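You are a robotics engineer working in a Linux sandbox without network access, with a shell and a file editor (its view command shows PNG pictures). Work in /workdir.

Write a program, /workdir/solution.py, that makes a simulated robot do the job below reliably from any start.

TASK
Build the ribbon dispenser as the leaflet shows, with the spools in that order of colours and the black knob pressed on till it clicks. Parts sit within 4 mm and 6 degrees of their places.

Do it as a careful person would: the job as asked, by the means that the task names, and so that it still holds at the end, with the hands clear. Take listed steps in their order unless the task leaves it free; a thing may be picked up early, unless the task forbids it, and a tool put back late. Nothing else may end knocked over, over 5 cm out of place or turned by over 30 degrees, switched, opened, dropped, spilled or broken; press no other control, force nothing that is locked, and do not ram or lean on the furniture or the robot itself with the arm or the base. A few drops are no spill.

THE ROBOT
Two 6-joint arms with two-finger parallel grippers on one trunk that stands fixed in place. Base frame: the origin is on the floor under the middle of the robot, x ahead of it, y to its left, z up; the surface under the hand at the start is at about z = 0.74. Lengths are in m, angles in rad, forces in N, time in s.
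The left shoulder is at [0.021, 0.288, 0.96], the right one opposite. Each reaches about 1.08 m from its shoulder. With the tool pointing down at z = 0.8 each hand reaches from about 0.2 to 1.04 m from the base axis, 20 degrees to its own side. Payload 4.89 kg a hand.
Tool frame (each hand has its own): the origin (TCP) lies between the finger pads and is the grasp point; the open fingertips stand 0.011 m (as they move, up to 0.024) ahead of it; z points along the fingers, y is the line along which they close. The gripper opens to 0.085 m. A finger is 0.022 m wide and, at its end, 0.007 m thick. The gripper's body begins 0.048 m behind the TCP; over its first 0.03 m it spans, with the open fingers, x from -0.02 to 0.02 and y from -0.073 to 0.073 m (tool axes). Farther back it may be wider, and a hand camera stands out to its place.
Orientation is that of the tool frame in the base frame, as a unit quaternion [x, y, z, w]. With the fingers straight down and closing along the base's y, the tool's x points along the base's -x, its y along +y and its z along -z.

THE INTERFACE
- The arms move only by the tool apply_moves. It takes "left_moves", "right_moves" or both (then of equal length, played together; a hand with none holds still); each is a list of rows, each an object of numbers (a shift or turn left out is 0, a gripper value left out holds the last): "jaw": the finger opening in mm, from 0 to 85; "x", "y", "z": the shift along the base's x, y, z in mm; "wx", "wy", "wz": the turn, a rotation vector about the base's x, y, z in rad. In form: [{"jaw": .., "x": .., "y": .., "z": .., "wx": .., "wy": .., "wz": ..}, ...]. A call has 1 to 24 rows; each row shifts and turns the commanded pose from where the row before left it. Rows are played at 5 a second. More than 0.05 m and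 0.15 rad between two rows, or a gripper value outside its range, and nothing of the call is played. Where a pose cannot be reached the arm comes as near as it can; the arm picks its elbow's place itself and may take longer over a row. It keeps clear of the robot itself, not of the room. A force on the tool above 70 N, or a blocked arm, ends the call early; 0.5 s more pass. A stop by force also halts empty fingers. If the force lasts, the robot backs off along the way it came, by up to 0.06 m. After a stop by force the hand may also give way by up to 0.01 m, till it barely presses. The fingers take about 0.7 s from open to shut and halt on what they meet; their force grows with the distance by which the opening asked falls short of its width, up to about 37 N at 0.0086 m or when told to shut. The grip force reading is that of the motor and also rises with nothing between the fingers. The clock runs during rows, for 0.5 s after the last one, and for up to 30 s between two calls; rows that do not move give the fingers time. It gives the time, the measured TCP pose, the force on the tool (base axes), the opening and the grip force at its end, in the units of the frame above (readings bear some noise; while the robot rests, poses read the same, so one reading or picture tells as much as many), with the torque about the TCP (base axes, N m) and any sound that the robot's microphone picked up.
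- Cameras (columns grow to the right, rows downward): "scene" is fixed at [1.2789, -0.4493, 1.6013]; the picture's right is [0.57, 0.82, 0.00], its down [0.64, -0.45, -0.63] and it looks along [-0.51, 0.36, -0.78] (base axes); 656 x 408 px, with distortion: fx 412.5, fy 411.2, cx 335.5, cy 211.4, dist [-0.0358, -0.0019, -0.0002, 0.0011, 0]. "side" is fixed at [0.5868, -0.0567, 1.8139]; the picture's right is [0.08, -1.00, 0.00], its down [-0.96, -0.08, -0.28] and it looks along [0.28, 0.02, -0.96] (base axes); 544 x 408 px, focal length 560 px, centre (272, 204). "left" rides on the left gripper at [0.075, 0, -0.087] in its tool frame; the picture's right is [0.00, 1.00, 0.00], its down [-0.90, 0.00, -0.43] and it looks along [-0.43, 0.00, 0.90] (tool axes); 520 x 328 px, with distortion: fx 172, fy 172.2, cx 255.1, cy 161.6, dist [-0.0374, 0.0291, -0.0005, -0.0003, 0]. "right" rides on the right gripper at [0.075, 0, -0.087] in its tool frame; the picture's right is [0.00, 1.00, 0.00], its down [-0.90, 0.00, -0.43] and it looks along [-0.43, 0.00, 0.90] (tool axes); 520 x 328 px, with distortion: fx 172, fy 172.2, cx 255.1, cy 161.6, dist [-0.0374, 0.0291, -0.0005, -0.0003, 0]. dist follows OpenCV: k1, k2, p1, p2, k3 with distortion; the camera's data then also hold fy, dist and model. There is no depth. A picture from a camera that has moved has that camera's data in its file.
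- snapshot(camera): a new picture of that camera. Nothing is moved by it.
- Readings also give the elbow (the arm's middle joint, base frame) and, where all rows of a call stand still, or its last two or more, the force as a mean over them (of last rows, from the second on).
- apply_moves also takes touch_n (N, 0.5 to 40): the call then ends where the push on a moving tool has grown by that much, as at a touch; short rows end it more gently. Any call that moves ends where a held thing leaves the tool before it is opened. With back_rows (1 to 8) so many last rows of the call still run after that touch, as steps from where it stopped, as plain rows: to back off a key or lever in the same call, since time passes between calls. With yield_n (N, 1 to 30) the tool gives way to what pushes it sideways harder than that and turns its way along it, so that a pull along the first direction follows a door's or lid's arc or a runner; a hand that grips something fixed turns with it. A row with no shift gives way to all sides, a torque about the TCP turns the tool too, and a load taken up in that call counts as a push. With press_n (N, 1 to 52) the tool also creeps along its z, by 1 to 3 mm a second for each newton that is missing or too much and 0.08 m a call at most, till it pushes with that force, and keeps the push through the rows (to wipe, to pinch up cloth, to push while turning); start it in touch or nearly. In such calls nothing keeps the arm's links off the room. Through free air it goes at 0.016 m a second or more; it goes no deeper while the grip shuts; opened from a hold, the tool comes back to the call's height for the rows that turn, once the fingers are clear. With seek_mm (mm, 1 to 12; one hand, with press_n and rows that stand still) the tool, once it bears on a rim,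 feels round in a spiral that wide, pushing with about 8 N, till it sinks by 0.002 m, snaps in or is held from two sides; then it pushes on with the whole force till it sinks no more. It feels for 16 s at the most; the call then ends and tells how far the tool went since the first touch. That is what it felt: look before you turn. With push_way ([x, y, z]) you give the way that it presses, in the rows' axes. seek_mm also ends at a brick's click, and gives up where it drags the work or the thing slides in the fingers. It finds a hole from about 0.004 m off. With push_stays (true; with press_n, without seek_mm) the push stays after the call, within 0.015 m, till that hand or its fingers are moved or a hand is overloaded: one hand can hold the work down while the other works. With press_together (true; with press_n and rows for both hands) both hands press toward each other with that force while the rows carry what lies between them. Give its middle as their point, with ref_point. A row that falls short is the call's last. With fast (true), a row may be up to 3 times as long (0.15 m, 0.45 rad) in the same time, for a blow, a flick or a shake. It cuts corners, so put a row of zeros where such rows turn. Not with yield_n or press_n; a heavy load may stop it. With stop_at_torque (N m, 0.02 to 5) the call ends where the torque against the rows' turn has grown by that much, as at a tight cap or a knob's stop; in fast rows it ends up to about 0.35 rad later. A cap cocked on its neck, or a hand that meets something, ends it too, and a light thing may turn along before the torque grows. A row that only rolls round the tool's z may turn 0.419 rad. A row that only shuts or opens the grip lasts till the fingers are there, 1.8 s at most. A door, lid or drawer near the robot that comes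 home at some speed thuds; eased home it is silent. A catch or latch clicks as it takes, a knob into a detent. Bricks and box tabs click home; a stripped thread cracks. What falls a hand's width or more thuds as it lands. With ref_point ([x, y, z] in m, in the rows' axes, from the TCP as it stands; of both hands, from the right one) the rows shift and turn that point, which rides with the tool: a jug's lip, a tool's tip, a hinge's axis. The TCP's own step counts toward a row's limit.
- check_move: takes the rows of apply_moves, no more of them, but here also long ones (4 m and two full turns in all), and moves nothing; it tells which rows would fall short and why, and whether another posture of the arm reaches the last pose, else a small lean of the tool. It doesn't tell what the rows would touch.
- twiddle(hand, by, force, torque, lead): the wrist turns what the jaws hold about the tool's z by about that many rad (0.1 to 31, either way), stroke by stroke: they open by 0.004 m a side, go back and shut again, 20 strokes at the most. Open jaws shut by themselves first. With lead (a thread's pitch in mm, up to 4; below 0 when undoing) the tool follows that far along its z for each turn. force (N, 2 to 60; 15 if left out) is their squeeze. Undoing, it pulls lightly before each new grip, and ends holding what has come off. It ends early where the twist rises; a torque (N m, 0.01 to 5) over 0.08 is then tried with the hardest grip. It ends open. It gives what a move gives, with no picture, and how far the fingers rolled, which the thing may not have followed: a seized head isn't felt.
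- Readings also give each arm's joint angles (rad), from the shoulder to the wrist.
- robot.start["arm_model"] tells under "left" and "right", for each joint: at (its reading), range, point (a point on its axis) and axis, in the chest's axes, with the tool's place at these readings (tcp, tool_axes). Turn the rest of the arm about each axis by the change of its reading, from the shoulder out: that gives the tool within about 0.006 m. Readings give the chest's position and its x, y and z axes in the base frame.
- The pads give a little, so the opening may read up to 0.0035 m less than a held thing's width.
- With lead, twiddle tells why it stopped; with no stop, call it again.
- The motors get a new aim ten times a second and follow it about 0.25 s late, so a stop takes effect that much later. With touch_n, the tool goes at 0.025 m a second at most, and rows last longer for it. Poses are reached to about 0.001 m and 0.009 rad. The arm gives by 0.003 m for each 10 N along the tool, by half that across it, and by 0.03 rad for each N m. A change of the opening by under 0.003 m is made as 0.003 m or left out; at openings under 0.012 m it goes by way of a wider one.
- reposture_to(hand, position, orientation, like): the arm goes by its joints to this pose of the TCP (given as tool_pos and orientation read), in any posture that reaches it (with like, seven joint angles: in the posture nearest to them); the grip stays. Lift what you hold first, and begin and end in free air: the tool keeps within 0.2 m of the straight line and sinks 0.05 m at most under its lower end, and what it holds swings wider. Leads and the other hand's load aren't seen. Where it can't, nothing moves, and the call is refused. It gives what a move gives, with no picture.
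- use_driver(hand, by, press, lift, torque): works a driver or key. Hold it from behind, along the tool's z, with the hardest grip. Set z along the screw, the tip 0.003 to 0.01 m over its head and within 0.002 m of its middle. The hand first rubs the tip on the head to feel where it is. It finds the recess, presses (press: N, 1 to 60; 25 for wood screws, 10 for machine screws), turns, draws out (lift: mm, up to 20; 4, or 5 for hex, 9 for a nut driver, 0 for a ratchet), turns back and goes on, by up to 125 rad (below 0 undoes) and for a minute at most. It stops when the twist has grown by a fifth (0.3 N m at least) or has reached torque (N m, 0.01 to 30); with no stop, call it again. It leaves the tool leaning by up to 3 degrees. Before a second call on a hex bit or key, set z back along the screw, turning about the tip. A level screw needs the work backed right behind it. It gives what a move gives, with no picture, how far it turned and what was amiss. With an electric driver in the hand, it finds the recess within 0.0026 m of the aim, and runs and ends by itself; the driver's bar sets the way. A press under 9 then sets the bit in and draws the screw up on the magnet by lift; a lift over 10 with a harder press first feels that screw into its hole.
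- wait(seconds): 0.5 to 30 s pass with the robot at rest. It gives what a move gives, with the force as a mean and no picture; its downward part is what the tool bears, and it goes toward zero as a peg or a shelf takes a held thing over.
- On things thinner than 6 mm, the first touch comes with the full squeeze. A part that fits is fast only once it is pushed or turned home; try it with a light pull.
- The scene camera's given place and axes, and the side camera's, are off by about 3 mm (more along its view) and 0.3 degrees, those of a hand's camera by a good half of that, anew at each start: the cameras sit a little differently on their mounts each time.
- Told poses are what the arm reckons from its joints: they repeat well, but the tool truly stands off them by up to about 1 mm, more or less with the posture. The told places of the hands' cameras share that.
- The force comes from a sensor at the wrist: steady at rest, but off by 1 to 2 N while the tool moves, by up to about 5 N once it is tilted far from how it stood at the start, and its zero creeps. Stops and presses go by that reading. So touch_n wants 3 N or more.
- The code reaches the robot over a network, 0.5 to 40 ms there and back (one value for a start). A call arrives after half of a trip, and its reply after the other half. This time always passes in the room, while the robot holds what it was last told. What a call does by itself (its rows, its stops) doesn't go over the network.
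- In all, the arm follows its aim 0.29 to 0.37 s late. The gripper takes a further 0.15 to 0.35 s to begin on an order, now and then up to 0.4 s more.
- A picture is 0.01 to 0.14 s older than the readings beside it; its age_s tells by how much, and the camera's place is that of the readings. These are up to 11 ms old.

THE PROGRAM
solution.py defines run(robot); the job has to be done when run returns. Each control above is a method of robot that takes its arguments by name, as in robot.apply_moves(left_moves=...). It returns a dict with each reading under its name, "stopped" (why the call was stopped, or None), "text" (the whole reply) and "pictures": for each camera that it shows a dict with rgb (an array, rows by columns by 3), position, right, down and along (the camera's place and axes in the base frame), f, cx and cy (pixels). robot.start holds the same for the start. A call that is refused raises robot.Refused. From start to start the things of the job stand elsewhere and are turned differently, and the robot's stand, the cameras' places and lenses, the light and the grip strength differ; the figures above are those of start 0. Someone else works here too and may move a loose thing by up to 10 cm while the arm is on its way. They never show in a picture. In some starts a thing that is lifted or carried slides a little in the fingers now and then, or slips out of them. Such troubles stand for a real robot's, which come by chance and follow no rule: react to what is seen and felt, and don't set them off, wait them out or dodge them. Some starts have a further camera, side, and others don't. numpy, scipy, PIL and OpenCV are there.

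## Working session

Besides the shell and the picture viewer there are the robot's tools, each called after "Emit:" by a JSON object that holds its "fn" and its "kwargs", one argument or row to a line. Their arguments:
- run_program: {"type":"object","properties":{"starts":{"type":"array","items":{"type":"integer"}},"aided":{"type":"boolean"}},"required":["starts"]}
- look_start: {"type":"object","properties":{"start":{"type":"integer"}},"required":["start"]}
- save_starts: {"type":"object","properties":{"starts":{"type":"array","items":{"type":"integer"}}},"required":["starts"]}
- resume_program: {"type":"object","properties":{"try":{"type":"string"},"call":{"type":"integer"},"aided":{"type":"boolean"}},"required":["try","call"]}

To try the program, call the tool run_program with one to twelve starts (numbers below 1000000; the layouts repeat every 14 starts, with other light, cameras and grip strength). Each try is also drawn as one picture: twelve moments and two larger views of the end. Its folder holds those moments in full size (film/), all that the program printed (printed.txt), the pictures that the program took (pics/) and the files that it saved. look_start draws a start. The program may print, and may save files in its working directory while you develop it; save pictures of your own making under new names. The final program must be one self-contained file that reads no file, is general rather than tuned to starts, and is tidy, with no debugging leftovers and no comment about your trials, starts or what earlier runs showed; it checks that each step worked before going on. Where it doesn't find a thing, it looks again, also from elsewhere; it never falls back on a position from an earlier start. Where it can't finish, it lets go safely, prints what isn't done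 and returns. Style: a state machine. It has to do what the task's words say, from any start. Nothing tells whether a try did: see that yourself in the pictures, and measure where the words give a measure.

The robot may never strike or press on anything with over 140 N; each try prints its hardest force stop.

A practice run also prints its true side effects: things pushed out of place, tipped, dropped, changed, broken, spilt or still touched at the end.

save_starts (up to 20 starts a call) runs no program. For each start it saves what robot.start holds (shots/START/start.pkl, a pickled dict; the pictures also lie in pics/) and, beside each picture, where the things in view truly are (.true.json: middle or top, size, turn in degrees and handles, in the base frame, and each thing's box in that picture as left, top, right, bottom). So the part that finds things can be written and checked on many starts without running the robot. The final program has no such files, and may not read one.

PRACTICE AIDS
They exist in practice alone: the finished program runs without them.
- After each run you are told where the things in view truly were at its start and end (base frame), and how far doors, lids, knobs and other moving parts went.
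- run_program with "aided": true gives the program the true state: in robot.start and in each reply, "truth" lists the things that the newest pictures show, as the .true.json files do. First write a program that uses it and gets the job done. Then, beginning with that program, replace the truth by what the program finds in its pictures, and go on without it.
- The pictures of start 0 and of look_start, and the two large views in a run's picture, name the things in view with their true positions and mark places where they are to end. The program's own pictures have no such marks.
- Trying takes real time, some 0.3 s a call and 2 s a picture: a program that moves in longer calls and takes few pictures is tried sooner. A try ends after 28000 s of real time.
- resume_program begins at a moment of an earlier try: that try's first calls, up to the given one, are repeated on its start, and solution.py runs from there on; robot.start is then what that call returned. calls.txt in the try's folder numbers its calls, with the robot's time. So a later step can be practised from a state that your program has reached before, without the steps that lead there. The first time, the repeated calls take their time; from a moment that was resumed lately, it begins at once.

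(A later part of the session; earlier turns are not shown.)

```bash
cd /workdir/dev; cat p3_vision.py p4_hand.py
```

```text
# ---------------------------------------------------------------- pictures and edge fitting

class View:
    """A picture with its camera. A hand camera's place is corrected by the mount found for it."""

    def __init__(self, picture, mount=None, blockers=()):
        self.rgb = np.ascontiguousarray(picture["rgb"])
        self.told = pose(np.asarray(picture["position"]) * 1e3, Rotation.from_matrix(
            np.stack([picture["right"], picture["down"], picture["along"]], 1)).as_matrix())
        self.focal = np.array([picture["f"], picture.get("fy", picture["f"])])
        self.centre = np.array([picture["cx"], picture["cy"]])
        self.dist = np.array(picture.get("dist", np.zeros(5)), float)
        self.mount = np.eye(4) if mount is None else mount
        self.blockers = list(blockers)
        self.tone = cv2.GaussianBlur(self.rgb.astype(np.float32), (0, 0), 0.6)

    @property
    def camera(self):
        return self.told @ self.mount

    def pixels(self, points):
        """Where points of the base frame show; far outside the picture if they are behind the camera."""
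        local = carry(inv(self.camera), points)
        depth = np.maximum(local[..., 2], 1e-3)
        x, y = np.clip(local[..., 0] / depth, -4, 4), np.clip(local[..., 1] / depth, -4, 4)
        k1, k2, p1, p2, k3 = self.dist
        r2 = np.minimum(x * x + y * y, 4.0)
        bend = 1 + r2 * (k1 + r2 * (k2 + r2 * k3))
        flat = np.stack([x * bend + 2 * p1 * x * y + p2 * (r2 + 2 * x * x),
                         y * bend + 2 * p2 * x * y + p1 * (r2 + 2 * y * y)], -1)
        return np.where(local[..., 2:] > 5, flat * self.focal + self.centre, -1e4)

    def inside(self, pixels, margin=3):
        return ((pixels > margin) & (pixels < np.array(self.rgb.shape[1::-1]) - 1 - margin)).all(-1)

    def sample(self, image, pixels):
        pixels = pixels.astype(np.float32)
        return cv2.remap(image, pixels[..., 0], pixels[..., 1], cv2.INTER_LINEAR, borderMode=cv2.BORDER_REPLICATE)

    def shows(self, points, grow=4):
        """Which of the points are in the picture and not behind a gripper."""
        return self.inside(self.pixels(points)) & ~self.hidden(points, grow=grow)

    def at(self, image, points):
        return self.sample(image, self.pixels(points)[None])[0]

    def under(self, image, points):
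        """The pixels nearest to where the points show."""
        column, row = np.clip(self.pixels(points), 0, np.array(self.rgb.shape[1::-1]) - 1).round().astype(int).T
        return image[row, column]

    @cached_property
    def colour(self):
        """Per pixel the logarithms of red / green, blue / green and brightness, relative to the table top."""
        grid = np.array(list(product(range(660, 960, 10), range(-500, 500, 10), (TABLE,))))
        grid = grid[self.shows(grid)]
        seen = 4 + (self.at(self.tone, grid) if len(grid) > 40 else self.tone[::8, ::8].reshape(-1, 3))
        seen = seen[seen.mean(1) >= np.median(seen.mean(1))]
        vivid = seen.max(1) / seen.min(1)
        log = np.log((self.tone + 4) / np.median(seen[vivid <= np.median(vivid)], 0)).astype(np.float32)
        return np.dstack([log[..., 0] - log[..., 1], log[..., 2] - log[..., 1], log.mean(2)])

    @cached_property
    def clear(self):
        """1 for the pixels that no gripper covers."""
        rows, columns = np.mgrid[0:self.rgb.shape[0]:4, 0:self.rgb.shape[1]:4]
        lens = np.array([[self.focal[0], 0, self.centre[0]], [0, self.focal[1], self.centre[1]], [0, 0, 1]])
        flat = cv2.undistortPoints(np.dstack([columns, rows]).reshape(-1, 1, 2) + 1.5, lens, self.dist)[:, 0]
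        covered = self.hidden(carry(self.camera, 600 * np.c_[flat, np.ones(len(flat))]), grow=3).reshape(rows.shape)
        clear = cv2.resize((~covered).astype(np.float32), self.rgb.shape[1::-1], interpolation=cv2.INTER_NEAREST)
        return np.pad(clear[2:-2, 2:-2], 2)

    @cached_property
    def edges(self):
        """For eight directions, how much each pixel speaks for or against an edge that runs that way."""
        smooth = cv2.GaussianBlur(self.colour, (0, 0), 0.7) * np.float32([1.2, 1.2, 1])
        dx, dy = (cv2.Sobel(smooth, cv2.CV_32F, k, 1 - k) / 8 for k in (1, 0))
        xx, yy, xy = (dx * dx).sum(2), (dy * dy).sum(2), (dx * dy).sum(2)
        power, across = np.hypot(xx - yy, 2 * xy), np.arctan2(2 * xy, xx - yy) / 2
        strength = power / (power + 0.03 ** 2)
        maps = np.array([cv2.GaussianBlur(cv2.dilate(strength * np.sin(across - np.float32(k * np.pi / 8)) ** 8,
                                                     np.ones((3, 3))), (0, 0), 0.7) for k in range(8)])
        return (maps - cv2.blur(maps.mean(0), (15, 15)) - 0.15) * self.clear

    def hidden(self, points, others=(), grow=1.5):
        eye = self.camera[:3, 3]
        out = np.zeros(len(points), bool)
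        for shape, T in list(self.blockers) + list(others):
            back = inv(T)
            out |= shape.hides(carry(back, eye), carry(back, points), grow)
        return out

    def visible_edges(self, shape, T, others=()):
        """The shape's edge points (and their directions) that nothing hides, in its own frame."""
        eye = carry(inv(T), self.camera[:3, 3])
        points, ways = shape.outline(eye)
        keep = self.inside(self.pixels(carry(T, points))) & ~shape.hides(eye, points, -0.4)
        points, ways = points[keep], ways[keep]
        keep = ~self.hidden(carry(T, points)) & ~self.hidden(carry(T, points), others, 0.3)
        return points[keep], ways[keep]

    def match(self, points, ways, reach):
        """For each edge point: the image normal, the way to the best edge along it, and that edge's strength."""
        at = self.pixels(points)
        along = self.pixels(points + 0.5 * ways) - at
        along /= np.maximum(np.linalg.norm(along, axis=1, keepdims=True), 1e-6)
        normal = along[:, ::-1] * [1, -1]
        steps = np.arange(-reach - 1.5, reach + 1.51, 0.5)
        line = at[:, None] + steps[:, None] * normal[:, None]
        profile = sum(self.sample(self.tone, line + k * along[:, None]) for k in (-1, 0, 1)) / 3
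        slope = profile[:, 3:] - profile[:, :-3]
        grey = slope.mean(2, keepdims=True)
        strength = np.sqrt((grey[..., 0] ** 2 + 1.5 * ((slope - grey) ** 2).sum(2)))
        offsets = (steps[3:] + steps[:-3])[1:-1] / 2
        before, here, after = strength[:, :-2], strength[:, 1:-1], strength[:, 2:]
        contrast = here / ((profile[:, 3:] + profile[:, :-3]).mean(2)[:, 1:-1] / 2 + 25)
        merit = np.where((here >= before) & (here > after),
                         np.minimum(contrast, 0.25) * np.exp(-0.5 * (offsets / reach) ** 2), 0)
        row, best = np.arange(len(at)), merit.argmax(1)
        b, h, a = before[row, best], here[row, best], after[row, best]
        fine = 0.25 * (b - a) / np.minimum(b - 2 * h + a, -1e-6)
        return normal, offsets[best] + fine.clip(-0.3, 0.3), (merit[row, best] > 0) * contrast[row, best]


class Fit:
    """A shape's pose fitted to the edges in some views; with free_mount also the mount of their camera.

    slack is how far (mm, rad; along `axes` and about them at `pivot`) the pose may lie from the guess. share is
    the part of the edges that match, and weakest the same for those that fix the least supported direction."""

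    def __init__(self, shape, guess, views, slack, reaches=(5, 3, 2, 1.5), others=(), axes=np.eye(3),
                 pivot=None, free_mount=False):
        self.pose = guess.copy()
        pivot = guess[:3, 3] if pivot is None else pivot
        hinge = carry(inv(guess), pivot)
        spin = np.kron(np.eye(2), axes)
        prior = np.zeros((12, 12))
        prior[:6, :6] = spin @ np.diag(1 / np.square(slack)) @ spin.T
        prior[6:, 6:] = np.diag(1 / np.square([2, 2, 2, .004, .004, .004]))
        size = 12 if free_mount else 6
        for reach in reaches:
            edges = [view.visible_edges(shape, self.pose, others) for view in views]
            for _ in range(3):
                about, mount = carry(self.pose, hinge), views[0].mount
                rows, misses, weights = self._terms(views, edges, reach, about)
                off = np.r_[about - pivot, turn_of(self.pose @ inv(guess)),
                            mount[:3, 3], turn_of(mount)]
                normal = ((rows.T * weights) @ rows + prior)[:size, :size]
                step = np.linalg.solve(normal, ((rows.T * weights) @ misses - prior @ off)[:size])
                self.pose = pose(about + step[:3], turn(step[3:6])) @ shifted(self.pose, -about)
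                if free_mount:
                    mount[:] = mount @ pose(step[6:9], turn(step[9:]))
        rows, misses, _ = self._terms(views, edges, 2, pivot)
        good, pulls = (np.abs(misses) < 0.8) & (self.strength > 0.045), rows[:, :3]
        self.count, self.tried = int(good.sum()), len(good)
        self.share = self.count / max(self.tried, 1)
        self.last_share = good[-len(edges[-1][0]):].mean() if len(edges[-1][0]) > 40 else self.share
        self.weakest = eigvalsh(pulls[good].T @ pulls[good] + self.share * np.eye(3), pulls.T @ pulls + np.eye(3))[0]

    def _terms(self, views, edges, reach, about):
        rows, misses, strengths = [np.zeros((0, 12))], [np.zeros(0)], [np.zeros(0)]
        for view, (points, ways) in zip(views, edges):
            if len(points):
                points, ways = carry(self.pose, points), ways @ self.pose[:3, :3].T
                normal, miss, strength = view.match(points, ways, reach)
                at = view.pixels(points)
                pull = np.stack([((view.pixels(points + 0.1 * e) - at) * normal).sum(1) * 10 for e in (X, Y, Z)], 1)
                local, lens = pull @ view.camera[:3, :3], carry(inv(view.camera), points)
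                rows.append(np.hstack([pull, np.cross(points - about, pull),
                                       -local, -np.cross(lens, local)]))
                misses.append(miss)
                strengths.append(strength)
        misses, self.strength = np.concatenate(misses), np.concatenate(strengths)
        trust = np.clip((self.strength - 0.025) / 0.12, 0, 1)
        return np.vstack(rows), misses, trust / (1 + (misses / (0.3 * reach)) ** 2)
# ---------------------------------------------------------------- the arms

class Trouble(Exception):
    """A step did not come off; the state machine looks again and retries."""


class Hand:
    """One arm: its readings, its kinematics and its moves."""

    def __init__(self, rig, name):
        self.rig, self.name = rig, name
        start = rig.reading
        model, real = start["arm_model"][name], [0, 1, 3, 4, 5, 6]
        chest = pose(np.array(start["chest position"]) * 1e3, np.array(start["chest axes"]).T)
        self.rest = np.array(model["at"])[real]
        self.limits = np.array(model["range"])[real]
        self.pivots = carry(chest, np.array(model["point"])[real] * 1e3)
        self.axes = np.array([unit(chest[:3, :3] @ a) for a in np.array(model["axis"])[real]])
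        tool_axes = Rotation.from_matrix(np.array(model["tool_axes"]).T).as_matrix()
        self.rest_tool = chest @ pose(np.array(model["tcp"]) * 1e3, tool_axes)
        self.side = np.sign(self.pivots[0, 1])
        self.mount = np.eye(4)
        self.aim = self.tool
        self.pressed = False      # after a press the aim lies somewhat off the tool, till it moves freely again
        self.held = self.grip = self.other = None
        self.slipped = False
        self.wall = -np.inf       # the y that no part of the arm may pass

    @property
    def tool(self):
        reading = self.rig.reading
        return pose(np.array(reading[self.name + "_tool_pos"]) * 1e3,
                    Rotation.from_quat(reading[self.name + "_orientation"]).as_matrix())

    @property
    def width(self):
        return self.rig.reading[self.name + "_grip_width"] * 1e3

    @property
    def force(self):
        return np.array(self.rig.reading[self.name + "_contact_force"])

    def outward(self, point):
        """The level direction from the shoulder to the point."""
        return heading(bearing(point - self.pivots[0]))

    def forward(self, joints):
        """The tool's pose, and each joint's point and axis, at these angles."""
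        T, points, axes = np.eye(4), [], []
        for point, axis, angle in zip(self.pivots, self.axes, joints - self.rest):
            points.append(carry(T, point))
            axes.append(T[:3, :3] @ axis)
            R = turn(axis * angle)
            T = T @ pose(point - R @ point, R)
        return T @ self.rest_tool, np.array(points), np.array(axes)

    def solve(self, goal):
        """Joint angles for the pose in the arm's usual posture, and whether they reach it."""
        joints = self.rest.copy()
        for _ in range(40):
            T, points, axes = self.forward(joints)
            miss = np.r_[(goal[:3, 3] - T[:3, 3]) / 300, turn_of(goal @ inv(T))]
            if np.abs(miss).max() < 1e-4:
                break
            roll = miss[3:] @ axes[5]
            if abs(roll) > 0.5:
                joints[5] += roll
                continue
            J = np.hstack([np.cross(axes, T[:3, 3] - points) / 300, axes]).T
            step = J.T @ np.linalg.solve(J @ J.T + 1e-4 * np.eye(6), miss)
            joints += step * min(1, 0.4 / np.abs(step).max())
            joints[2], joints[4] = max(joints[2], 0.05), np.clip(joints[4], 0.05, 3.0)
        joints[5] = wrap(joints[5])
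        return joints, np.abs(miss).max() < 1e-3

    def reaches(self, *goals):
        for goal in goals:
            joints, solved = self.solve(goal)
            inside = (joints > self.limits[:, 0] + 0.15).all() and (joints < self.limits[:, 1] - 0.15).all()
            clear = min(self.forward(joints)[1][2:, 1].min() - 55, carry(goal, gripper_cloud(85))[:, 1].min()) > self.wall
            if not (solved and inside and clear and joints[2] > 0.3 and 0.25 < joints[4] < 2.8):
                return False
        return True

    def play(self, rows, **options):
        """Plays rows, and tells why they were stopped, if they were."""
        self.rig.call("apply_moves", **{self.name + "_moves": rows}, **options)
        stopped = self.rig.reading["stopped"]
        if "out of reach" in self.rig.reading["text"]:
            stopped = "out of reach"
        if self.held and (self.width < 5 or "left the tool" in (stopped or "")):
            stopped, self.slipped = "the %s has slipped out" % self.held.name, True
        if stopped or "press_n" in options:
            self.aim, self.pressed = self.tool, not stopped
            return stopped
        for row in rows:
            shift, spin = ([row.get(k, 0.0) for k in keys] for keys in ("xyz", ("wx", "wy", "wz")))
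            self.aim = pose(self.aim[:3, 3] + shift, turn(spin) @ self.aim[:3, :3])
        return None

    def rows_to(self, goal, step):
        """A straight line for the tool; its turn follows the joints, so that the wrist stays in its range."""
        first, last = self.solve(self.aim)[0], self.solve(goal)[0]
        by_joints = gap(self.aim, goal)[1] > 0.5 or abs(last[5] - first[5]) > 1
        spin = turn_of(goal @ inv(self.aim))
        count = max(1, int(np.ceil(max(gap(self.aim, goal)[0] / step, np.linalg.norm(spin) / 0.14))))
        while True:
            shares = np.arange(1, count) / count
            between = [self.forward(first + s * (last - first))[0][:3, :3] if by_joints
                       else turn(s * spin) @ self.aim[:3, :3] for s in shares]
            chain = [self.aim[:3, :3]] + between + [goal[:3, :3]]
            spins = [turn_of(b @ a.T) for a, b in zip(chain, chain[1:])]
            if max(map(np.linalg.norm, spins)) < 0.145:
                break
            count += 1
            if count > 90:
                raise Trouble("no way for the %s hand to turn" % self.name)
        shift = (goal[:3, 3] - self.aim[:3, 3]) / count
        return [dict(zip(("x", "y", "z", "wx", "wy", "wz"), map(float, np.r_[shift, w]))) for w in spins]

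    def go(self, *goals, step=40, jaw=None, touch=None):
        """Moves through the poses. With touch (N) it tells whether something stopped it; else a stop is trouble."""
        rows, start = [], self.aim
        try:
            for goal in goals:
                rows += self.rows_to(goal, step)
                self.aim = goal
        finally:
            self.aim = start
        if jaw is not None:
            rows[0]["jaw"] = float(jaw)
        for first in range(0, len(rows), 24):
            stopped = self.play(rows[first:first + 24], **({"touch_n": touch} if touch else {}))
            if stopped and touch and "as much as was asked" in stopped:
                return True
            if stopped:
                raise Trouble("%s hand: %s" % (self.name, stopped))
        if self.pressed and np.linalg.norm(self.force) < 3:
            self.aim, self.pressed = self.tool, False
        return False

    def settle(self, goal, point=(0, 0, 0), axes=(1, 1, 1), within=0.3):
        """Trims a move in free air until, along these axes, this point of the tool is where the goal has it."""
        for _ in range(6):
            miss = (carry(goal, point) - carry(self.tool, point)) * axes
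            note("   settle", miss)
            if np.linalg.norm(miss) < within:
                break
            self.go(shifted(self.aim, 0.6 * miss))

    def jaw(self, width):
        self.play([{"jaw": float(width)}])
```

```bash
cd /workdir/dev; cat p5_find.py p6_scene.py
```

```text
# ---------------------------------------------------------------- finding things

SIGHT_RANGE = 480.0       # farther than this a hand camera shows too little


def looks_like(kind, colour):
    """Which of the colours (as in View.colour) a thing of this kind can have."""
    red, blue, light = np.moveaxis(colour, -1, 0)
    vivid, hue = np.hypot(red, blue), np.degrees(np.arctan2(-blue, red))
    if kind == "table":
        return (vivid < 0.11) & (light > -0.42)
    if kind == "knob":
        return (vivid < 0.22) & (light < -0.3)
    if kind == "spool":
        return (vivid > 0.27) & ((hue < 25) | (hue > 71))
    if kind in ("leaflet", "vivid"):
        return vivid > 0.17
    return (vivid > 0.16) & (hue > 28) & (hue < (100 if kind == "bar" else 78))


def stances(kind, shape, anyhow):
    """The poses, over the origin, in which a thing may lie: as it rests on a flat top, or else leaning anyhow."""
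    def slopes(*degrees):
        return [turn(Y * rad(angle)) @ Z for angle in degrees]
    ups, step, supports = {
        "base": ([Z], 3, (0,)),
        "leaflet": ([Z], 2, (0,)),
        "cheek": ([Z, X, -X, Y, -Y, -Z], 6, (0, BOARD)),
        "spool": (slopes(0, 12, 90), 15, (0, BOARD)),
        "knob": (slopes(0, 20, 90, 180), 20, (0, BOARD)),
        "spindle": (slopes(89), 3, (0, BOARD + 1)),
        "bar": (slopes(90), 3, (0, BOARD, 11))}[kind]
    if anyhow and kind not in ("base", "leaflet"):
        ups, step, supports = {
            "cheek": (spread_directions(110), 12, (0, BOARD, 20)),
            "spool": (slopes(*range(0, 91, 15)), 15, (0, 6, 13, 21, 29, 38, 47, 56, 66)),
            "knob": (slopes(*range(0, 181, 30)), 30, (0, 6, 13, 20, 28)),
            "spindle": (slopes(*range(62, 120, 4)), 4, (0, BOARD, 20, 60)),
            "bar": (slopes(*range(62, 91, 4)), 4, (0, BOARD, 20, 35, 55, 72))}[kind]
    poses = []
    for up in ups:
        upright = frame_zy(up, Y if abs(up[1]) < 0.9 else Z).T
        symmetric = kind in ("spool", "knob") and abs(up[2]) > 0.999
        for yaw in (0,) if symmetric else range(-130, -49, step) if kind == "leaflet" else range(0, 360, step):
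            T = pose(axes=turn(Z * rad(yaw)) @ upright)
            T = shifted(T, -carry(T, shape.marks.mean(0)) * [1, 1, 0] - shape.lowest(T) * Z)
            poses += [shifted(T, (TABLE + support) * Z) for support in supports]
    return np.array(poses)


def likely_places(kind, poses, shape, views, others):
    """The places over which, at the height of some pose, most of the views show the kind's colour."""
    step = 3 if kind in ("knob", "spindle", "bar") else 4
    nearest, farthest = (900, 1300) if kind == "leaflet" else (table_front(views) + 50 * (kind == "base"), 1150)
    places = np.array(list(product(range(nearest, farthest, step), range(-680, 600, step), (0,))), float)
    span, least = {"spool": (46, 0.3), "base": (30, 0.6), "leaflet": (30, 0.3)}.get(kind, (8, 0.7))
    masks = [cv2.blur(looks_like("vivid" if kind == "base" else kind, view.colour).astype(np.float32),
                      (int(span * view.focal[0] / (view.camera[2, 3] - TABLE)) | 1,) * 2) for view in views]
    likely = np.zeros(len(places), bool)
    for height in 8 * np.unique(((poses[:, 2, :3] @ shape.marks.mean(0) + poses[:, 2, 3]) / 8).round()):
        points, votes = places + height * Z, np.zeros((3, len(places)))
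        for view, mask in zip(views, masks):
            looks = view.under(view.clear, points) * (np.linalg.norm(points - view.camera[:3, 3], axis=1) < SIGHT_RANGE)
            vote = looks * np.stack([view.under(mask, points) > least, looks, looks])
            tinted = np.flatnonzero(vote[0])
            vote[:2, tinted[view.hidden(points[tinted], others, 0)]] = 0
            votes += vote
        likely |= (votes[0] > 0.6 * votes[1]) & (votes[2] > (kind not in ("base", "leaflet")))
    return places[likely]


def evidence(kind, view, others):
    """The view's edge maps, less the edges of known things, and a map of the kind's colour, in one flat array."""
    known = np.zeros(view.rgb.shape[:2], np.uint8)
    for shape, T in others:
        column, row = view.pixels(carry(T, view.visible_edges(shape, T)[0])).round().astype(int).T
        known[row, column] = 1
    known = cv2.dilate(known, cv2.getStructuringElement(cv2.MORPH_ELLIPSE, (5, 5)))
    colour = (3 * looks_like(kind, view.colour) - 2.4) * view.clear
    return np.float32([*np.where(known, np.minimum(view.edges, 0), view.edges), colour]).ravel()


def guesses(kind, shape, views, others, poses, places):
    """Tries all poses at all places, and yields those in free space that the nearest views favour most."""
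    maps, found, told = {view: evidence(kind, view, others) for view in views}, [], []
    for tile in np.unique(places // 40, axis=0):
        spots = places[(places // 40 == tile).all(1)]
        nearest = sorted(views, key=lambda view: np.linalg.norm(view.camera[:3, 3] - spots[0] - TABLE * Z))[:4]
        for batch in np.array_split(poses, 1 + len(poses) // 400):
            scores = sum(template_scores(shape, batch, spots, view, maps[view]) for view in nearest)
            for k in np.argsort(-scores.max(0))[:12]:
                found.append((scores[:, k].max(), shifted(batch[k], spots[scores[:, k].argmax()])))
    for score, T in sorted(found, key=lambda entry: -entry[0]):
        if score > 0 and not any(alike(kind, T, other) for other in told) and not overlaps(shape, T, others):
            told.append(T)
            yield T


def alike(kind, A, B):
    along = A[:3, 2] @ B[:3, 2]
    turned = (gap(A, B)[1] > 0.45 if kind in ("base", "cheek", "leaflet")
              else (abs(along) if kind in ("spool", "bar") else along) < 0.9)
    return gap(A, B)[0] < (25 if kind in ("spindle", "bar", "base", "leaflet") else 10) and not turned


def template_scores(shape, poses, spots, view, maps):
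    """What one view says for each of the poses, shifted to each of the spots (which lie close together)."""
    middle, eye = spots.mean(0), view.camera[:3, 3]
    axes, origins = poses[:, :3, :3], poses[:, :3, 3] + middle
    if not view.inside(view.pixels(origins[:1] + axes[0] @ shape.marks.mean(0)), -30)[0]:
        return np.zeros((len(spots), len(poses)), np.float32)
    aspect = (np.einsum("nij,ni->nj", axes, eye - origins) @ SIGHTS.T).argmax(1)
    points, ways = (local[aspect] @ axes.swapaxes(1, 2) for local in shape.aspects)
    points = np.hstack([points, shape.marks @ axes.swapaxes(1, 2)]) + origins[:, None]
    at = view.pixels(points)
    along = view.pixels(points[:, :ways.shape[1]] + ways) - at[:, :ways.shape[1]]
    layer = np.full(at.shape[:2], 8, np.int32)
    layer[:, :ways.shape[1]] = (np.arctan2(along[..., 1], along[..., 0]) * 8 / np.pi).round() % 8
    linear = np.float32([at + 0.5, view.pixels(points + X) - at, view.pixels(points + Y) - at]).reshape(3, -1, 2)
    offsets = np.float32(np.c_[np.ones(len(spots)), (spots - middle)[:, :2]])
    height, width = view.rgb.shape[:2]
    column, row = (np.clip(offsets @ linear[..., k], 0, size - 1).astype(np.int32) for k, size in enumerate((width, height)))
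    scores = maps.take((layer.ravel() * height + row) * width + column).reshape(len(spots), *layer.shape).sum(2)
    return scores * min(1, 330 / np.linalg.norm(eye - origins[0])) ** 2


def colours_at(points, views, others=()):
    """The colours that the views show at these points."""
    return np.vstack([view.at(view.colour, points)[view.shows(points) & ~view.hidden(points, others)] for view in views])


def tint(kind, colours):
    """About what share of the colours suit the kind."""
    return (looks_like(kind, colours).sum() + 2) / (len(colours) + 2)


class Sighting(Fit):
    """A fit of a thing of some kind near a guess, judged also by its colour."""

    def __init__(self, kind, shape, guess, views, others, reaches):
        views = [view for view in views if gap(view.camera, guess)[0] < SIGHT_RANGE + shape.radius] or views
        slack = (5, 5, 1, .004, .004, .06) if kind in ("base", "leaflet") else (5, 5, 3, .1, .1, .1)
        super().__init__(shape, guess, views, slack, reaches, others)
        colours = colours_at(carry(self.pose, shape.marks), views, others)
        fitting = looks_like(kind, colours)
        self.colour = np.median(colours[fitting, :2], 0) if fitting.any() else None
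        self.tint = tint(kind, colours)
        self.merit = (self.count - 0.4 * self.tried) * self.tint
        share, weakest = {"leaflet": (0.4, 0.22), "bar": (0.42, 0.3)}.get(kind, (0.5, 0.3))
        self.sound = self.count > 50 and self.share > share and self.weakest > weakest and self.tint > 0.5
        self.sure = self.sound and self.share > 0.66 and self.weakest > 0.55
        self.views=views
        self.middle = carry(self.pose, shape.marks.mean(0))


def search(kind, shape, views, others, count, around=None, radius=25):
    """So many sightings of things of this kind apart from the known others: lying as usual, anywhere in the
    views, or leaning anyhow, within the radius around some points."""
    poses = stances(kind, shape, around is not None)
    places = likely_places(kind, poses, shape, views, others)
    if around is not None:
        places = places[(np.linalg.norm(places[:, None, :2] - np.reshape(around, (-1, 3))[:, :2], axis=2) < radius).any(1)]
    reaches = (3, 2, 1.5) if around is None and kind != "base" else (5, 3, 2, 1.5)
    return [Sighting(kind, shape, T, views, others, reaches)
            for T in islice(guesses(kind, shape, views, others, poses, places), count)]


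def second_looks(kind, shape, sightings, views, others):
    """Sightings that the best of these is easily mistaken for: the knob turned about, the base a little aside."""
    if not sightings:
        return []
    T = max(sightings, key=lambda sighting: sighting.merit).pose
    if kind == "knob":
        poses = [pose(T[:3, 3], frame_zy(axis, Y)) for axis in spread_directions(40)]
    else:
        poses = [T @ pose((way * x, way * y, 0), turn(way * yaw * Z)) for way in (1, -1)
                 for x, y, yaw in ((PITCH, 0, 0), (8, 0, 0), (0, 5, 0), (0, 10, 0), (0, 0, 0.04))]
    return [Sighting(kind, shape, guess, views, others, (4, 3, 2, 1.5)) for guess in poses]


def distinct(shape, sightings, others):
    """The sound sightings that claim no space of a surer one or of a known thing."""
    chosen = []
    for sighting in sorted(sightings, key=lambda sighting: -sighting.merit):
        if sighting.sound and not overlaps(shape, sighting.pose, others + [(shape, s.pose) for s in chosen]):
            chosen.append(sighting)
    return chosen


def overlaps(shape, T, others):
    points = carry(T, shape.marks)
    return any(other.distance(carry(inv(at), points)) < -1 for other, at in others
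               if gap(T, at)[0] < shape.radius + other.radius)


def table_front(views):
    """The x up to which the views show the wooden floor instead of the table."""
    def floor_at(x):
        colours = colours_at(np.array([(x, y, TABLE) for y in range(-500, 500, 10)]), views)
        return len(colours) > 20 and looks_like("floor", colours).mean() > 0.6
    return max(filter(floor_at, range(570, 660, 6)), default=570)


def table_end(view):
    """The y at which the table ends at the wall on the right: the top brightens there, and the floor begins."""
    ys, evidence = np.arange(-800, -480, 2), 0
    for xs, z, aside, channel in ((range(650, 800, 6), TABLE, 0, 2), (range(150, 380, 10), 0, -7, 0)):
        lines = [np.array([(x, y + aside, z) for x in xs], float) for y in ys]
        profile = np.array([np.median(view.at(view.colour, line)[view.shows(line), channel])
                            if view.shows(line).sum() > 2 else np.nan for line in lines])
        evidence = evidence + np.nan_to_num(profile[6:] - profile[:-6]).clip(0, 0.25)
    return float(ys[3 + evidence.argmax()])
# ---------------------------------------------------------------- what is known of the table

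class Part:
    """A thing on the table."""

    def __init__(self, name, kind, shape, grasps=(), seat=None):
        self.name, self.kind, self.shape, self.grasps = name, kind, shape, grasps
        self.round = kind in ("spool", "spindle", "knob", "bar")
        self.seat = seat          # its place in the base's frame
        self.pose = None          # None while it is lost
        self.last_pose = None     # where it surely was last
        self.colour = None
        self.fitted = False
        self.misses = []          # tool poses with which it could not be taken
        self.times_laid = 0       # how often it was laid down for a better grasp

    def squared(self, T):
        """The same pose, but a round part's rolled about its axis so that some grasps come from straight above."""
        return pose(T[:3, 3], frame_zy(T[:3, 2], Z if abs(T[2, 2]) < 0.997 else X)) if self.round else T


class Scene:
    CELL, CORNER = 4, np.array([560, -660, TABLE])

    def __init__(self, hands):
        self.hands = hands
        self.base = Part("base", "base", base_shape(), base_grasps())
        self.leaflet = Part("leaflet", "leaflet", leaflet_shape())
        cheek, spool = (cheek_shape(), cheek_grasps()), (spool_shape(), spool_grasps())
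        self.cheeks = [Part(name + " cheek", "cheek", *cheek, pose(MORTISE * [side, 1, 1]))
                       for name, side in (("left", -1), ("right", 1))]
        self.spools = [Part("spool %d" % (k + 1), "spool", *spool, pose(AXLE + (k - 2) * PITCH * X, ALONG_AXLE))
                       for k in range(5)]
        self.spindle = Part("spindle", "spindle", spindle_shape(), spindle_grasps(), pose(AXLE, ALONG_AXLE))
        self.knob = Part("knob", "knob", knob_shape(), knob_grasps(), pose(AXLE - 87.5 * X, frame_zy(-X, Y)))
        self.bar = Part("guide bar", "bar", bar_shape(), bar_grasps(), pose(NOTCH, ALONG_AXLE))
        self.parts = self.cheeks + self.spools + [self.spindle, self.knob, self.bar]
        self.things = [self.base, self.leaflet] + self.parts
        self.clicked = False
        self.free = None

    def others(self, *but):
        """Shapes and poses of all known things but these."""
        for part in self.parts:
            if part.fitted:
                part.pose = None if self.base.pose is None else self.base.pose @ part.seat
        for hand in self.hands:
            if hand.held:
                hand.held.pose = hand.tool @ hand.grip
        return [(thing.shape, thing.pose) for thing in self.things if thing.pose is not None and thing not in but]

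    def to_do(self):
        return [part for part in self.parts if not part.fitted]

    def fitted(self):
        return [part for part in self.parts if part.fitted]

    def assembly(self):
        return self.others(self.leaflet, *self.to_do())

    def model(self, thing):
        """The shape to look for, and the other things; the base goes with its cheeks and spools."""
        members = tuple(p for p in self.cheeks + self.spools if p.fitted) if thing is self.base else ()
        return joined(thing, members), self.others(thing, *members)

    def off_seat(self, part, T=None):
        """The shift of the part (or of this pose of it) from its seat, in the base's frame, and its turn from it."""
        T = inv(self.base.pose) @ (part.pose if T is None else T)
        along = T[:3, 2] @ part.seat[:3, 2]
        along = abs(along) if part.kind in ("spool", "bar") else along
        return (T - part.seat)[:3, 3], np.arccos(np.clip(along, -1, 1)) if part.round else gap(T, part.seat)[1]

    def in_seat(self, part, T):
        if T is None or part.seat is None or self.base.pose is None:
            return False
        shift, angle = self.off_seat(part, T)
        return np.linalg.norm(shift) < 4 and angle < rad(6) and (part is not self.knob or self.clicked)

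    def threaded(self, part):
        """Whether the spindle is part way through the cheeks, or the knob on its tip."""
        shift, angle = self.off_seat(part)
        length = {"spindle": 172, "knob": 16}.get(part.kind, 0)
        return abs(shift[0]) < length and np.hypot(*shift[1:]) < 3 + 0.1 * abs(shift[0]) and angle < 0.3

    def place(self, thing, T, sure=False):
        """Notes where a thing was seen, or that it is lost, and whether it sits in its seat."""
        if sure or thing.fitted:
            thing.last_pose = T if sure else thing.pose
        thing.pose, thing.fitted = T, self.in_seat(thing, T)

    def captive(self, part):
        """Whether the spindle, or the knob on it, locks the part in its seat."""
        return part.fitted and part is not self.bar and (self.clicked or (self.spindle.fitted and part is not self.spindle))

    # ------------------------------------------------------------ reading the views

    def confirm(self, things, views):
        """Measures those of the things anew that two views show; one that is gone counts as lost."""
        sightings = {}
        for thing in things:
            shape, others = self.model(thing)
            guess = thing.last_pose if thing.pose is None else thing.pose
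            twins = [(twin.shape, twin.pose) for twin in self.parts if twin.kind == thing.kind and twin.pose is not None]
            if guess is None or self.captive(thing) or (thing.pose is None and overlaps(shape, guess, twins)):
                continue
            middle = carry(guess, shape.marks.mean(0))
            close = [view for view in views if np.linalg.norm(middle - view.camera[:3, 3]) < 0.85 * SIGHT_RANGE
                     and len(view.visible_edges(shape, guess, others)[0]) > 40]
            if len(close) > 1:
                seen = sightings[thing] = Sighting(thing.kind, shape, guess, close, others, (4, 3, 2, 1.5))
                note("confirm " + thing.name, seen, close[-1], guess)
                # The edges of spools in a row run together; there the colour tells.
                in_row = (thing.kind == "spool" and self.in_seat(thing, seen.pose) and seen.share > 0.35
                          and seen.tint > 0.6 and seen.colour is not None and self.spool_of(seen.colour) is thing)
                self.place(thing, seen.pose if seen.sound or in_row else None, seen.sure)
        return sightings

    def find(self, things, views):
        """Confirms the things, and searches all over the views for the lost ones."""
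        self.confirm(things, views)
        for kind in ("base", "leaflet", "spool", "cheek", "spindle", "bar", "knob"):
            lost = [thing for thing in things if thing.kind == kind and thing.pose is None and not thing.fitted]
            if not lost or (kind != "base" and self.base.pose is None):
                continue
            shape, others = self.model(lost[0])
            sightings = search(kind, shape, views, others, 6 + 4 * len(lost))
            good = distinct(shape, sightings, others)
            if kind == "base":
                sightings += second_looks(kind, shape, sightings, views, others)
            elif len(good) < len(lost) and kind != "leaflet":
                hints = [seen.middle for seen in sightings if seen not in good and seen.tint > 0.4]
                sightings += search(kind, shape, views, others, 20, hints[:4])
            self.assign(lost, distinct(shape, sightings, others))

    def examine(self, part, views, target):
        """Measures the part in close views of the target; in doubt, searches all round there for it."""
        seen = self.confirm([part], views).get(part)
        if part.fitted or (seen and seen.sure and part is not self.knob):
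            return
        self.place(part, None)
        kind, (shape, others) = part.kind, self.model(part)
        sightings = [seen] if seen and seen.sound else []
        sightings += search(kind, shape, views, others, 10)
        if not any(seen.sure for _, seen in self.pairs([part], distinct(shape, sightings, others))):
            sightings += search(kind, shape, views, others, 40, [target], 120)
        if kind == "knob":
            sightings += second_looks(kind, shape, distinct(shape, sightings, others), views, others)
        self.assign([part], [seen for seen in distinct(shape, sightings, others) if seen.sure or kind != "cheek"])

    def assign(self, lost, sightings):
        for thing, seen in self.pairs(lost, sightings):
            note("  found " + thing.name, seen, seen.views[-1])
            self.place(thing, seen.pose, seen.sure)

    def spool_of(self, colour):
        return min(self.spools, key=lambda spool: np.linalg.norm(spool.colour - colour))

    def pairs(self, lost, sightings):
        """Pairs lost things with sightings, spools by colour; a full set also teaches how the real colours look."""
        if lost[0].kind != "spool":
            return list(zip(lost, sightings))
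        sightings = [sighting for sighting in sightings if sighting.colour is not None]
        if len(lost) == 5 and len(sightings) >= 5:
            unlike = np.array([[np.linalg.norm(spool.colour - s.colour) for s in sightings[:5]] for spool in lost])
            order = linear_sum_assignment(unlike)[1]
            note("colours", order, unlike[range(5), order] * 100)
            if unlike[range(5), order].max() < 0.6:
                for spool, k in zip(lost, order):
                    spool.colour = sightings[k].colour
        pairs = {self.spool_of(sighting.colour): sighting for sighting in reversed(sightings)}
        return [(spool, pairs[spool]) for spool in lost if spool in pairs]

    def read_order(self, views):
        """Takes the spools' colours, left to right, from the leaflet's picture of the dispenser from above."""
        bands = [colours_at(carry(self.leaflet.pose, [on_leaflet(152 + 12.2 * k + right, 75 + up)
                                                      for right in (-2, 0, 2) for up in (-6, 0, 6)]), views)
                 for k in range(-2, 3)]
        if min(map(len, bands)) < 5:
            raise Trouble("the leaflet's colours are out of sight")
        colours = [np.median(band[:, :2], 0) for band in bands]
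        note("bands", *[c * 100 for c in colours])
        if min(np.linalg.norm(a - b) for a, b in combinations(colours + [np.zeros(2)], 2)) < 0.15:
            raise Trouble("the leaflet's colours cannot be told apart")
        for spool, colour in zip(self.spools, colours):
            spool.colour = colour

    def chart(self, views):
        """Maps how far each spot is from anything but bare table top and the base."""
        spots = self.CORNER + self.CELL * np.array(list(product(range(150), range(300), (0,))))
        bare = np.zeros(len(spots), bool)
        for view in views:
            shown = np.flatnonzero(looks_like("table", view.under(view.colour, spots)) * view.under(view.clear, spots))
            bare[shown[~view.hidden(spots[shown], self.others(self.base), 0)]] = True
        bare |= (np.abs(carry(inv(self.base.pose), spots)[:, :2]) < PLATE[:2] + 8).all(1)
        bare = cv2.medianBlur(bare.reshape(150, 300).astype(np.uint8), 3)
        self.free = self.CELL * cv2.distanceTransform(np.pad(bare[1:-1, 1:-1], 1), cv2.DIST_L2, 5)

    def clearance(self, points):
        cells = ((points - self.CORNER)[:, :2] / self.CELL).round().astype(int)
        return self.free[tuple(np.clip(cells, 0, np.array(self.free.shape) - 1).T)].min()

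    def fit_base(self, view):
        """The base's pose by this view, or None if too little of it is in sight."""
        (shape, others), best = self.model(self.base), None
        for slide in (0, 6, -6, 12, -12):
            fit = Fit(shape, self.base.pose @ pose(slide * X), [view], (4, 4, 1, .003, .003, .03), others=others)
            if not best or fit.weakest > best.weakest + 0.05:
                best = fit
            if best.tried < 150 or best.weakest > 0.6:
                break
        note("base", best, view, self.base.pose)
        return best.pose if best.tried >= 150 and best.weakest > 0.4 else None

    def align(self, own, helper):
        """Measures the base in a picture from each hand, and makes the helper's agree with the other."""
        seen = self.fit_base(own)
        if seen is not None:
            self.base.pose = seen
        again = self.fit_base(helper)
        if again is None and seen is None:
            raise Trouble("the base is not where it was")
        if again is not None:
            level = shifted(again, (self.base.pose - again)[2, 3] * Z)
            if seen is None and np.greater(gap(level, self.base.pose), (3, 0.02)).any():
                self.base.pose = level
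            helper.told = self.base.pose @ inv(again) @ helper.told
        return [own, helper]

    def track_held(self, hand, views):
        """Measures how the part sits between the pads; it may have slid or swung there."""
        part, pivot, best = hand.held, (tip_ahead(hand.width) - 9) * Z, None
        for slide, swing in ((0, 0), (5 * Z, 0), (10 * Z, 0), (0, .2), (0, -.2), (6 * Z, .2), (6 * Z, -.2),
                             (7 * X, 0), (-7 * X, 0)):
            guess = hand.tool @ pose(pivot + slide, turn(Y * swing)) @ pose(-pivot) @ hand.grip
            fit = Fit(part.shape, guess, views, (4, 0.5, 4, .015, .1, .03), others=self.others(part),
                      axes=hand.tool[:3, :3], pivot=carry(hand.tool, pivot))
            fit.tint = tint(part.kind, colours_at(carry(fit.pose, part.shape.marks), views, self.others(part)))
            fit.merit = fit.share + fit.weakest + fit.tint
            if not best or fit.merit > best.merit + 0.08:
                best = fit
            if best.weakest > 0.7:
                break
        note("held " + part.name, best, views[-1], hand.tool @ hand.grip)
        if best.share < 0.45:
            raise Trouble("the %s is not in the hand as it was taken" % part.name)
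        hand.grip = inv(hand.tool) @ best.pose


@lru_cache(None)
def joined(thing, members):
    if not members:
        return thing.shape
    shape = Shape(thing.shape.marks)
    for member, T in [(thing, np.eye(4))] + [(part, part.seat) for part in members]:
        shape.add(member.shape, T)
    return shape
```

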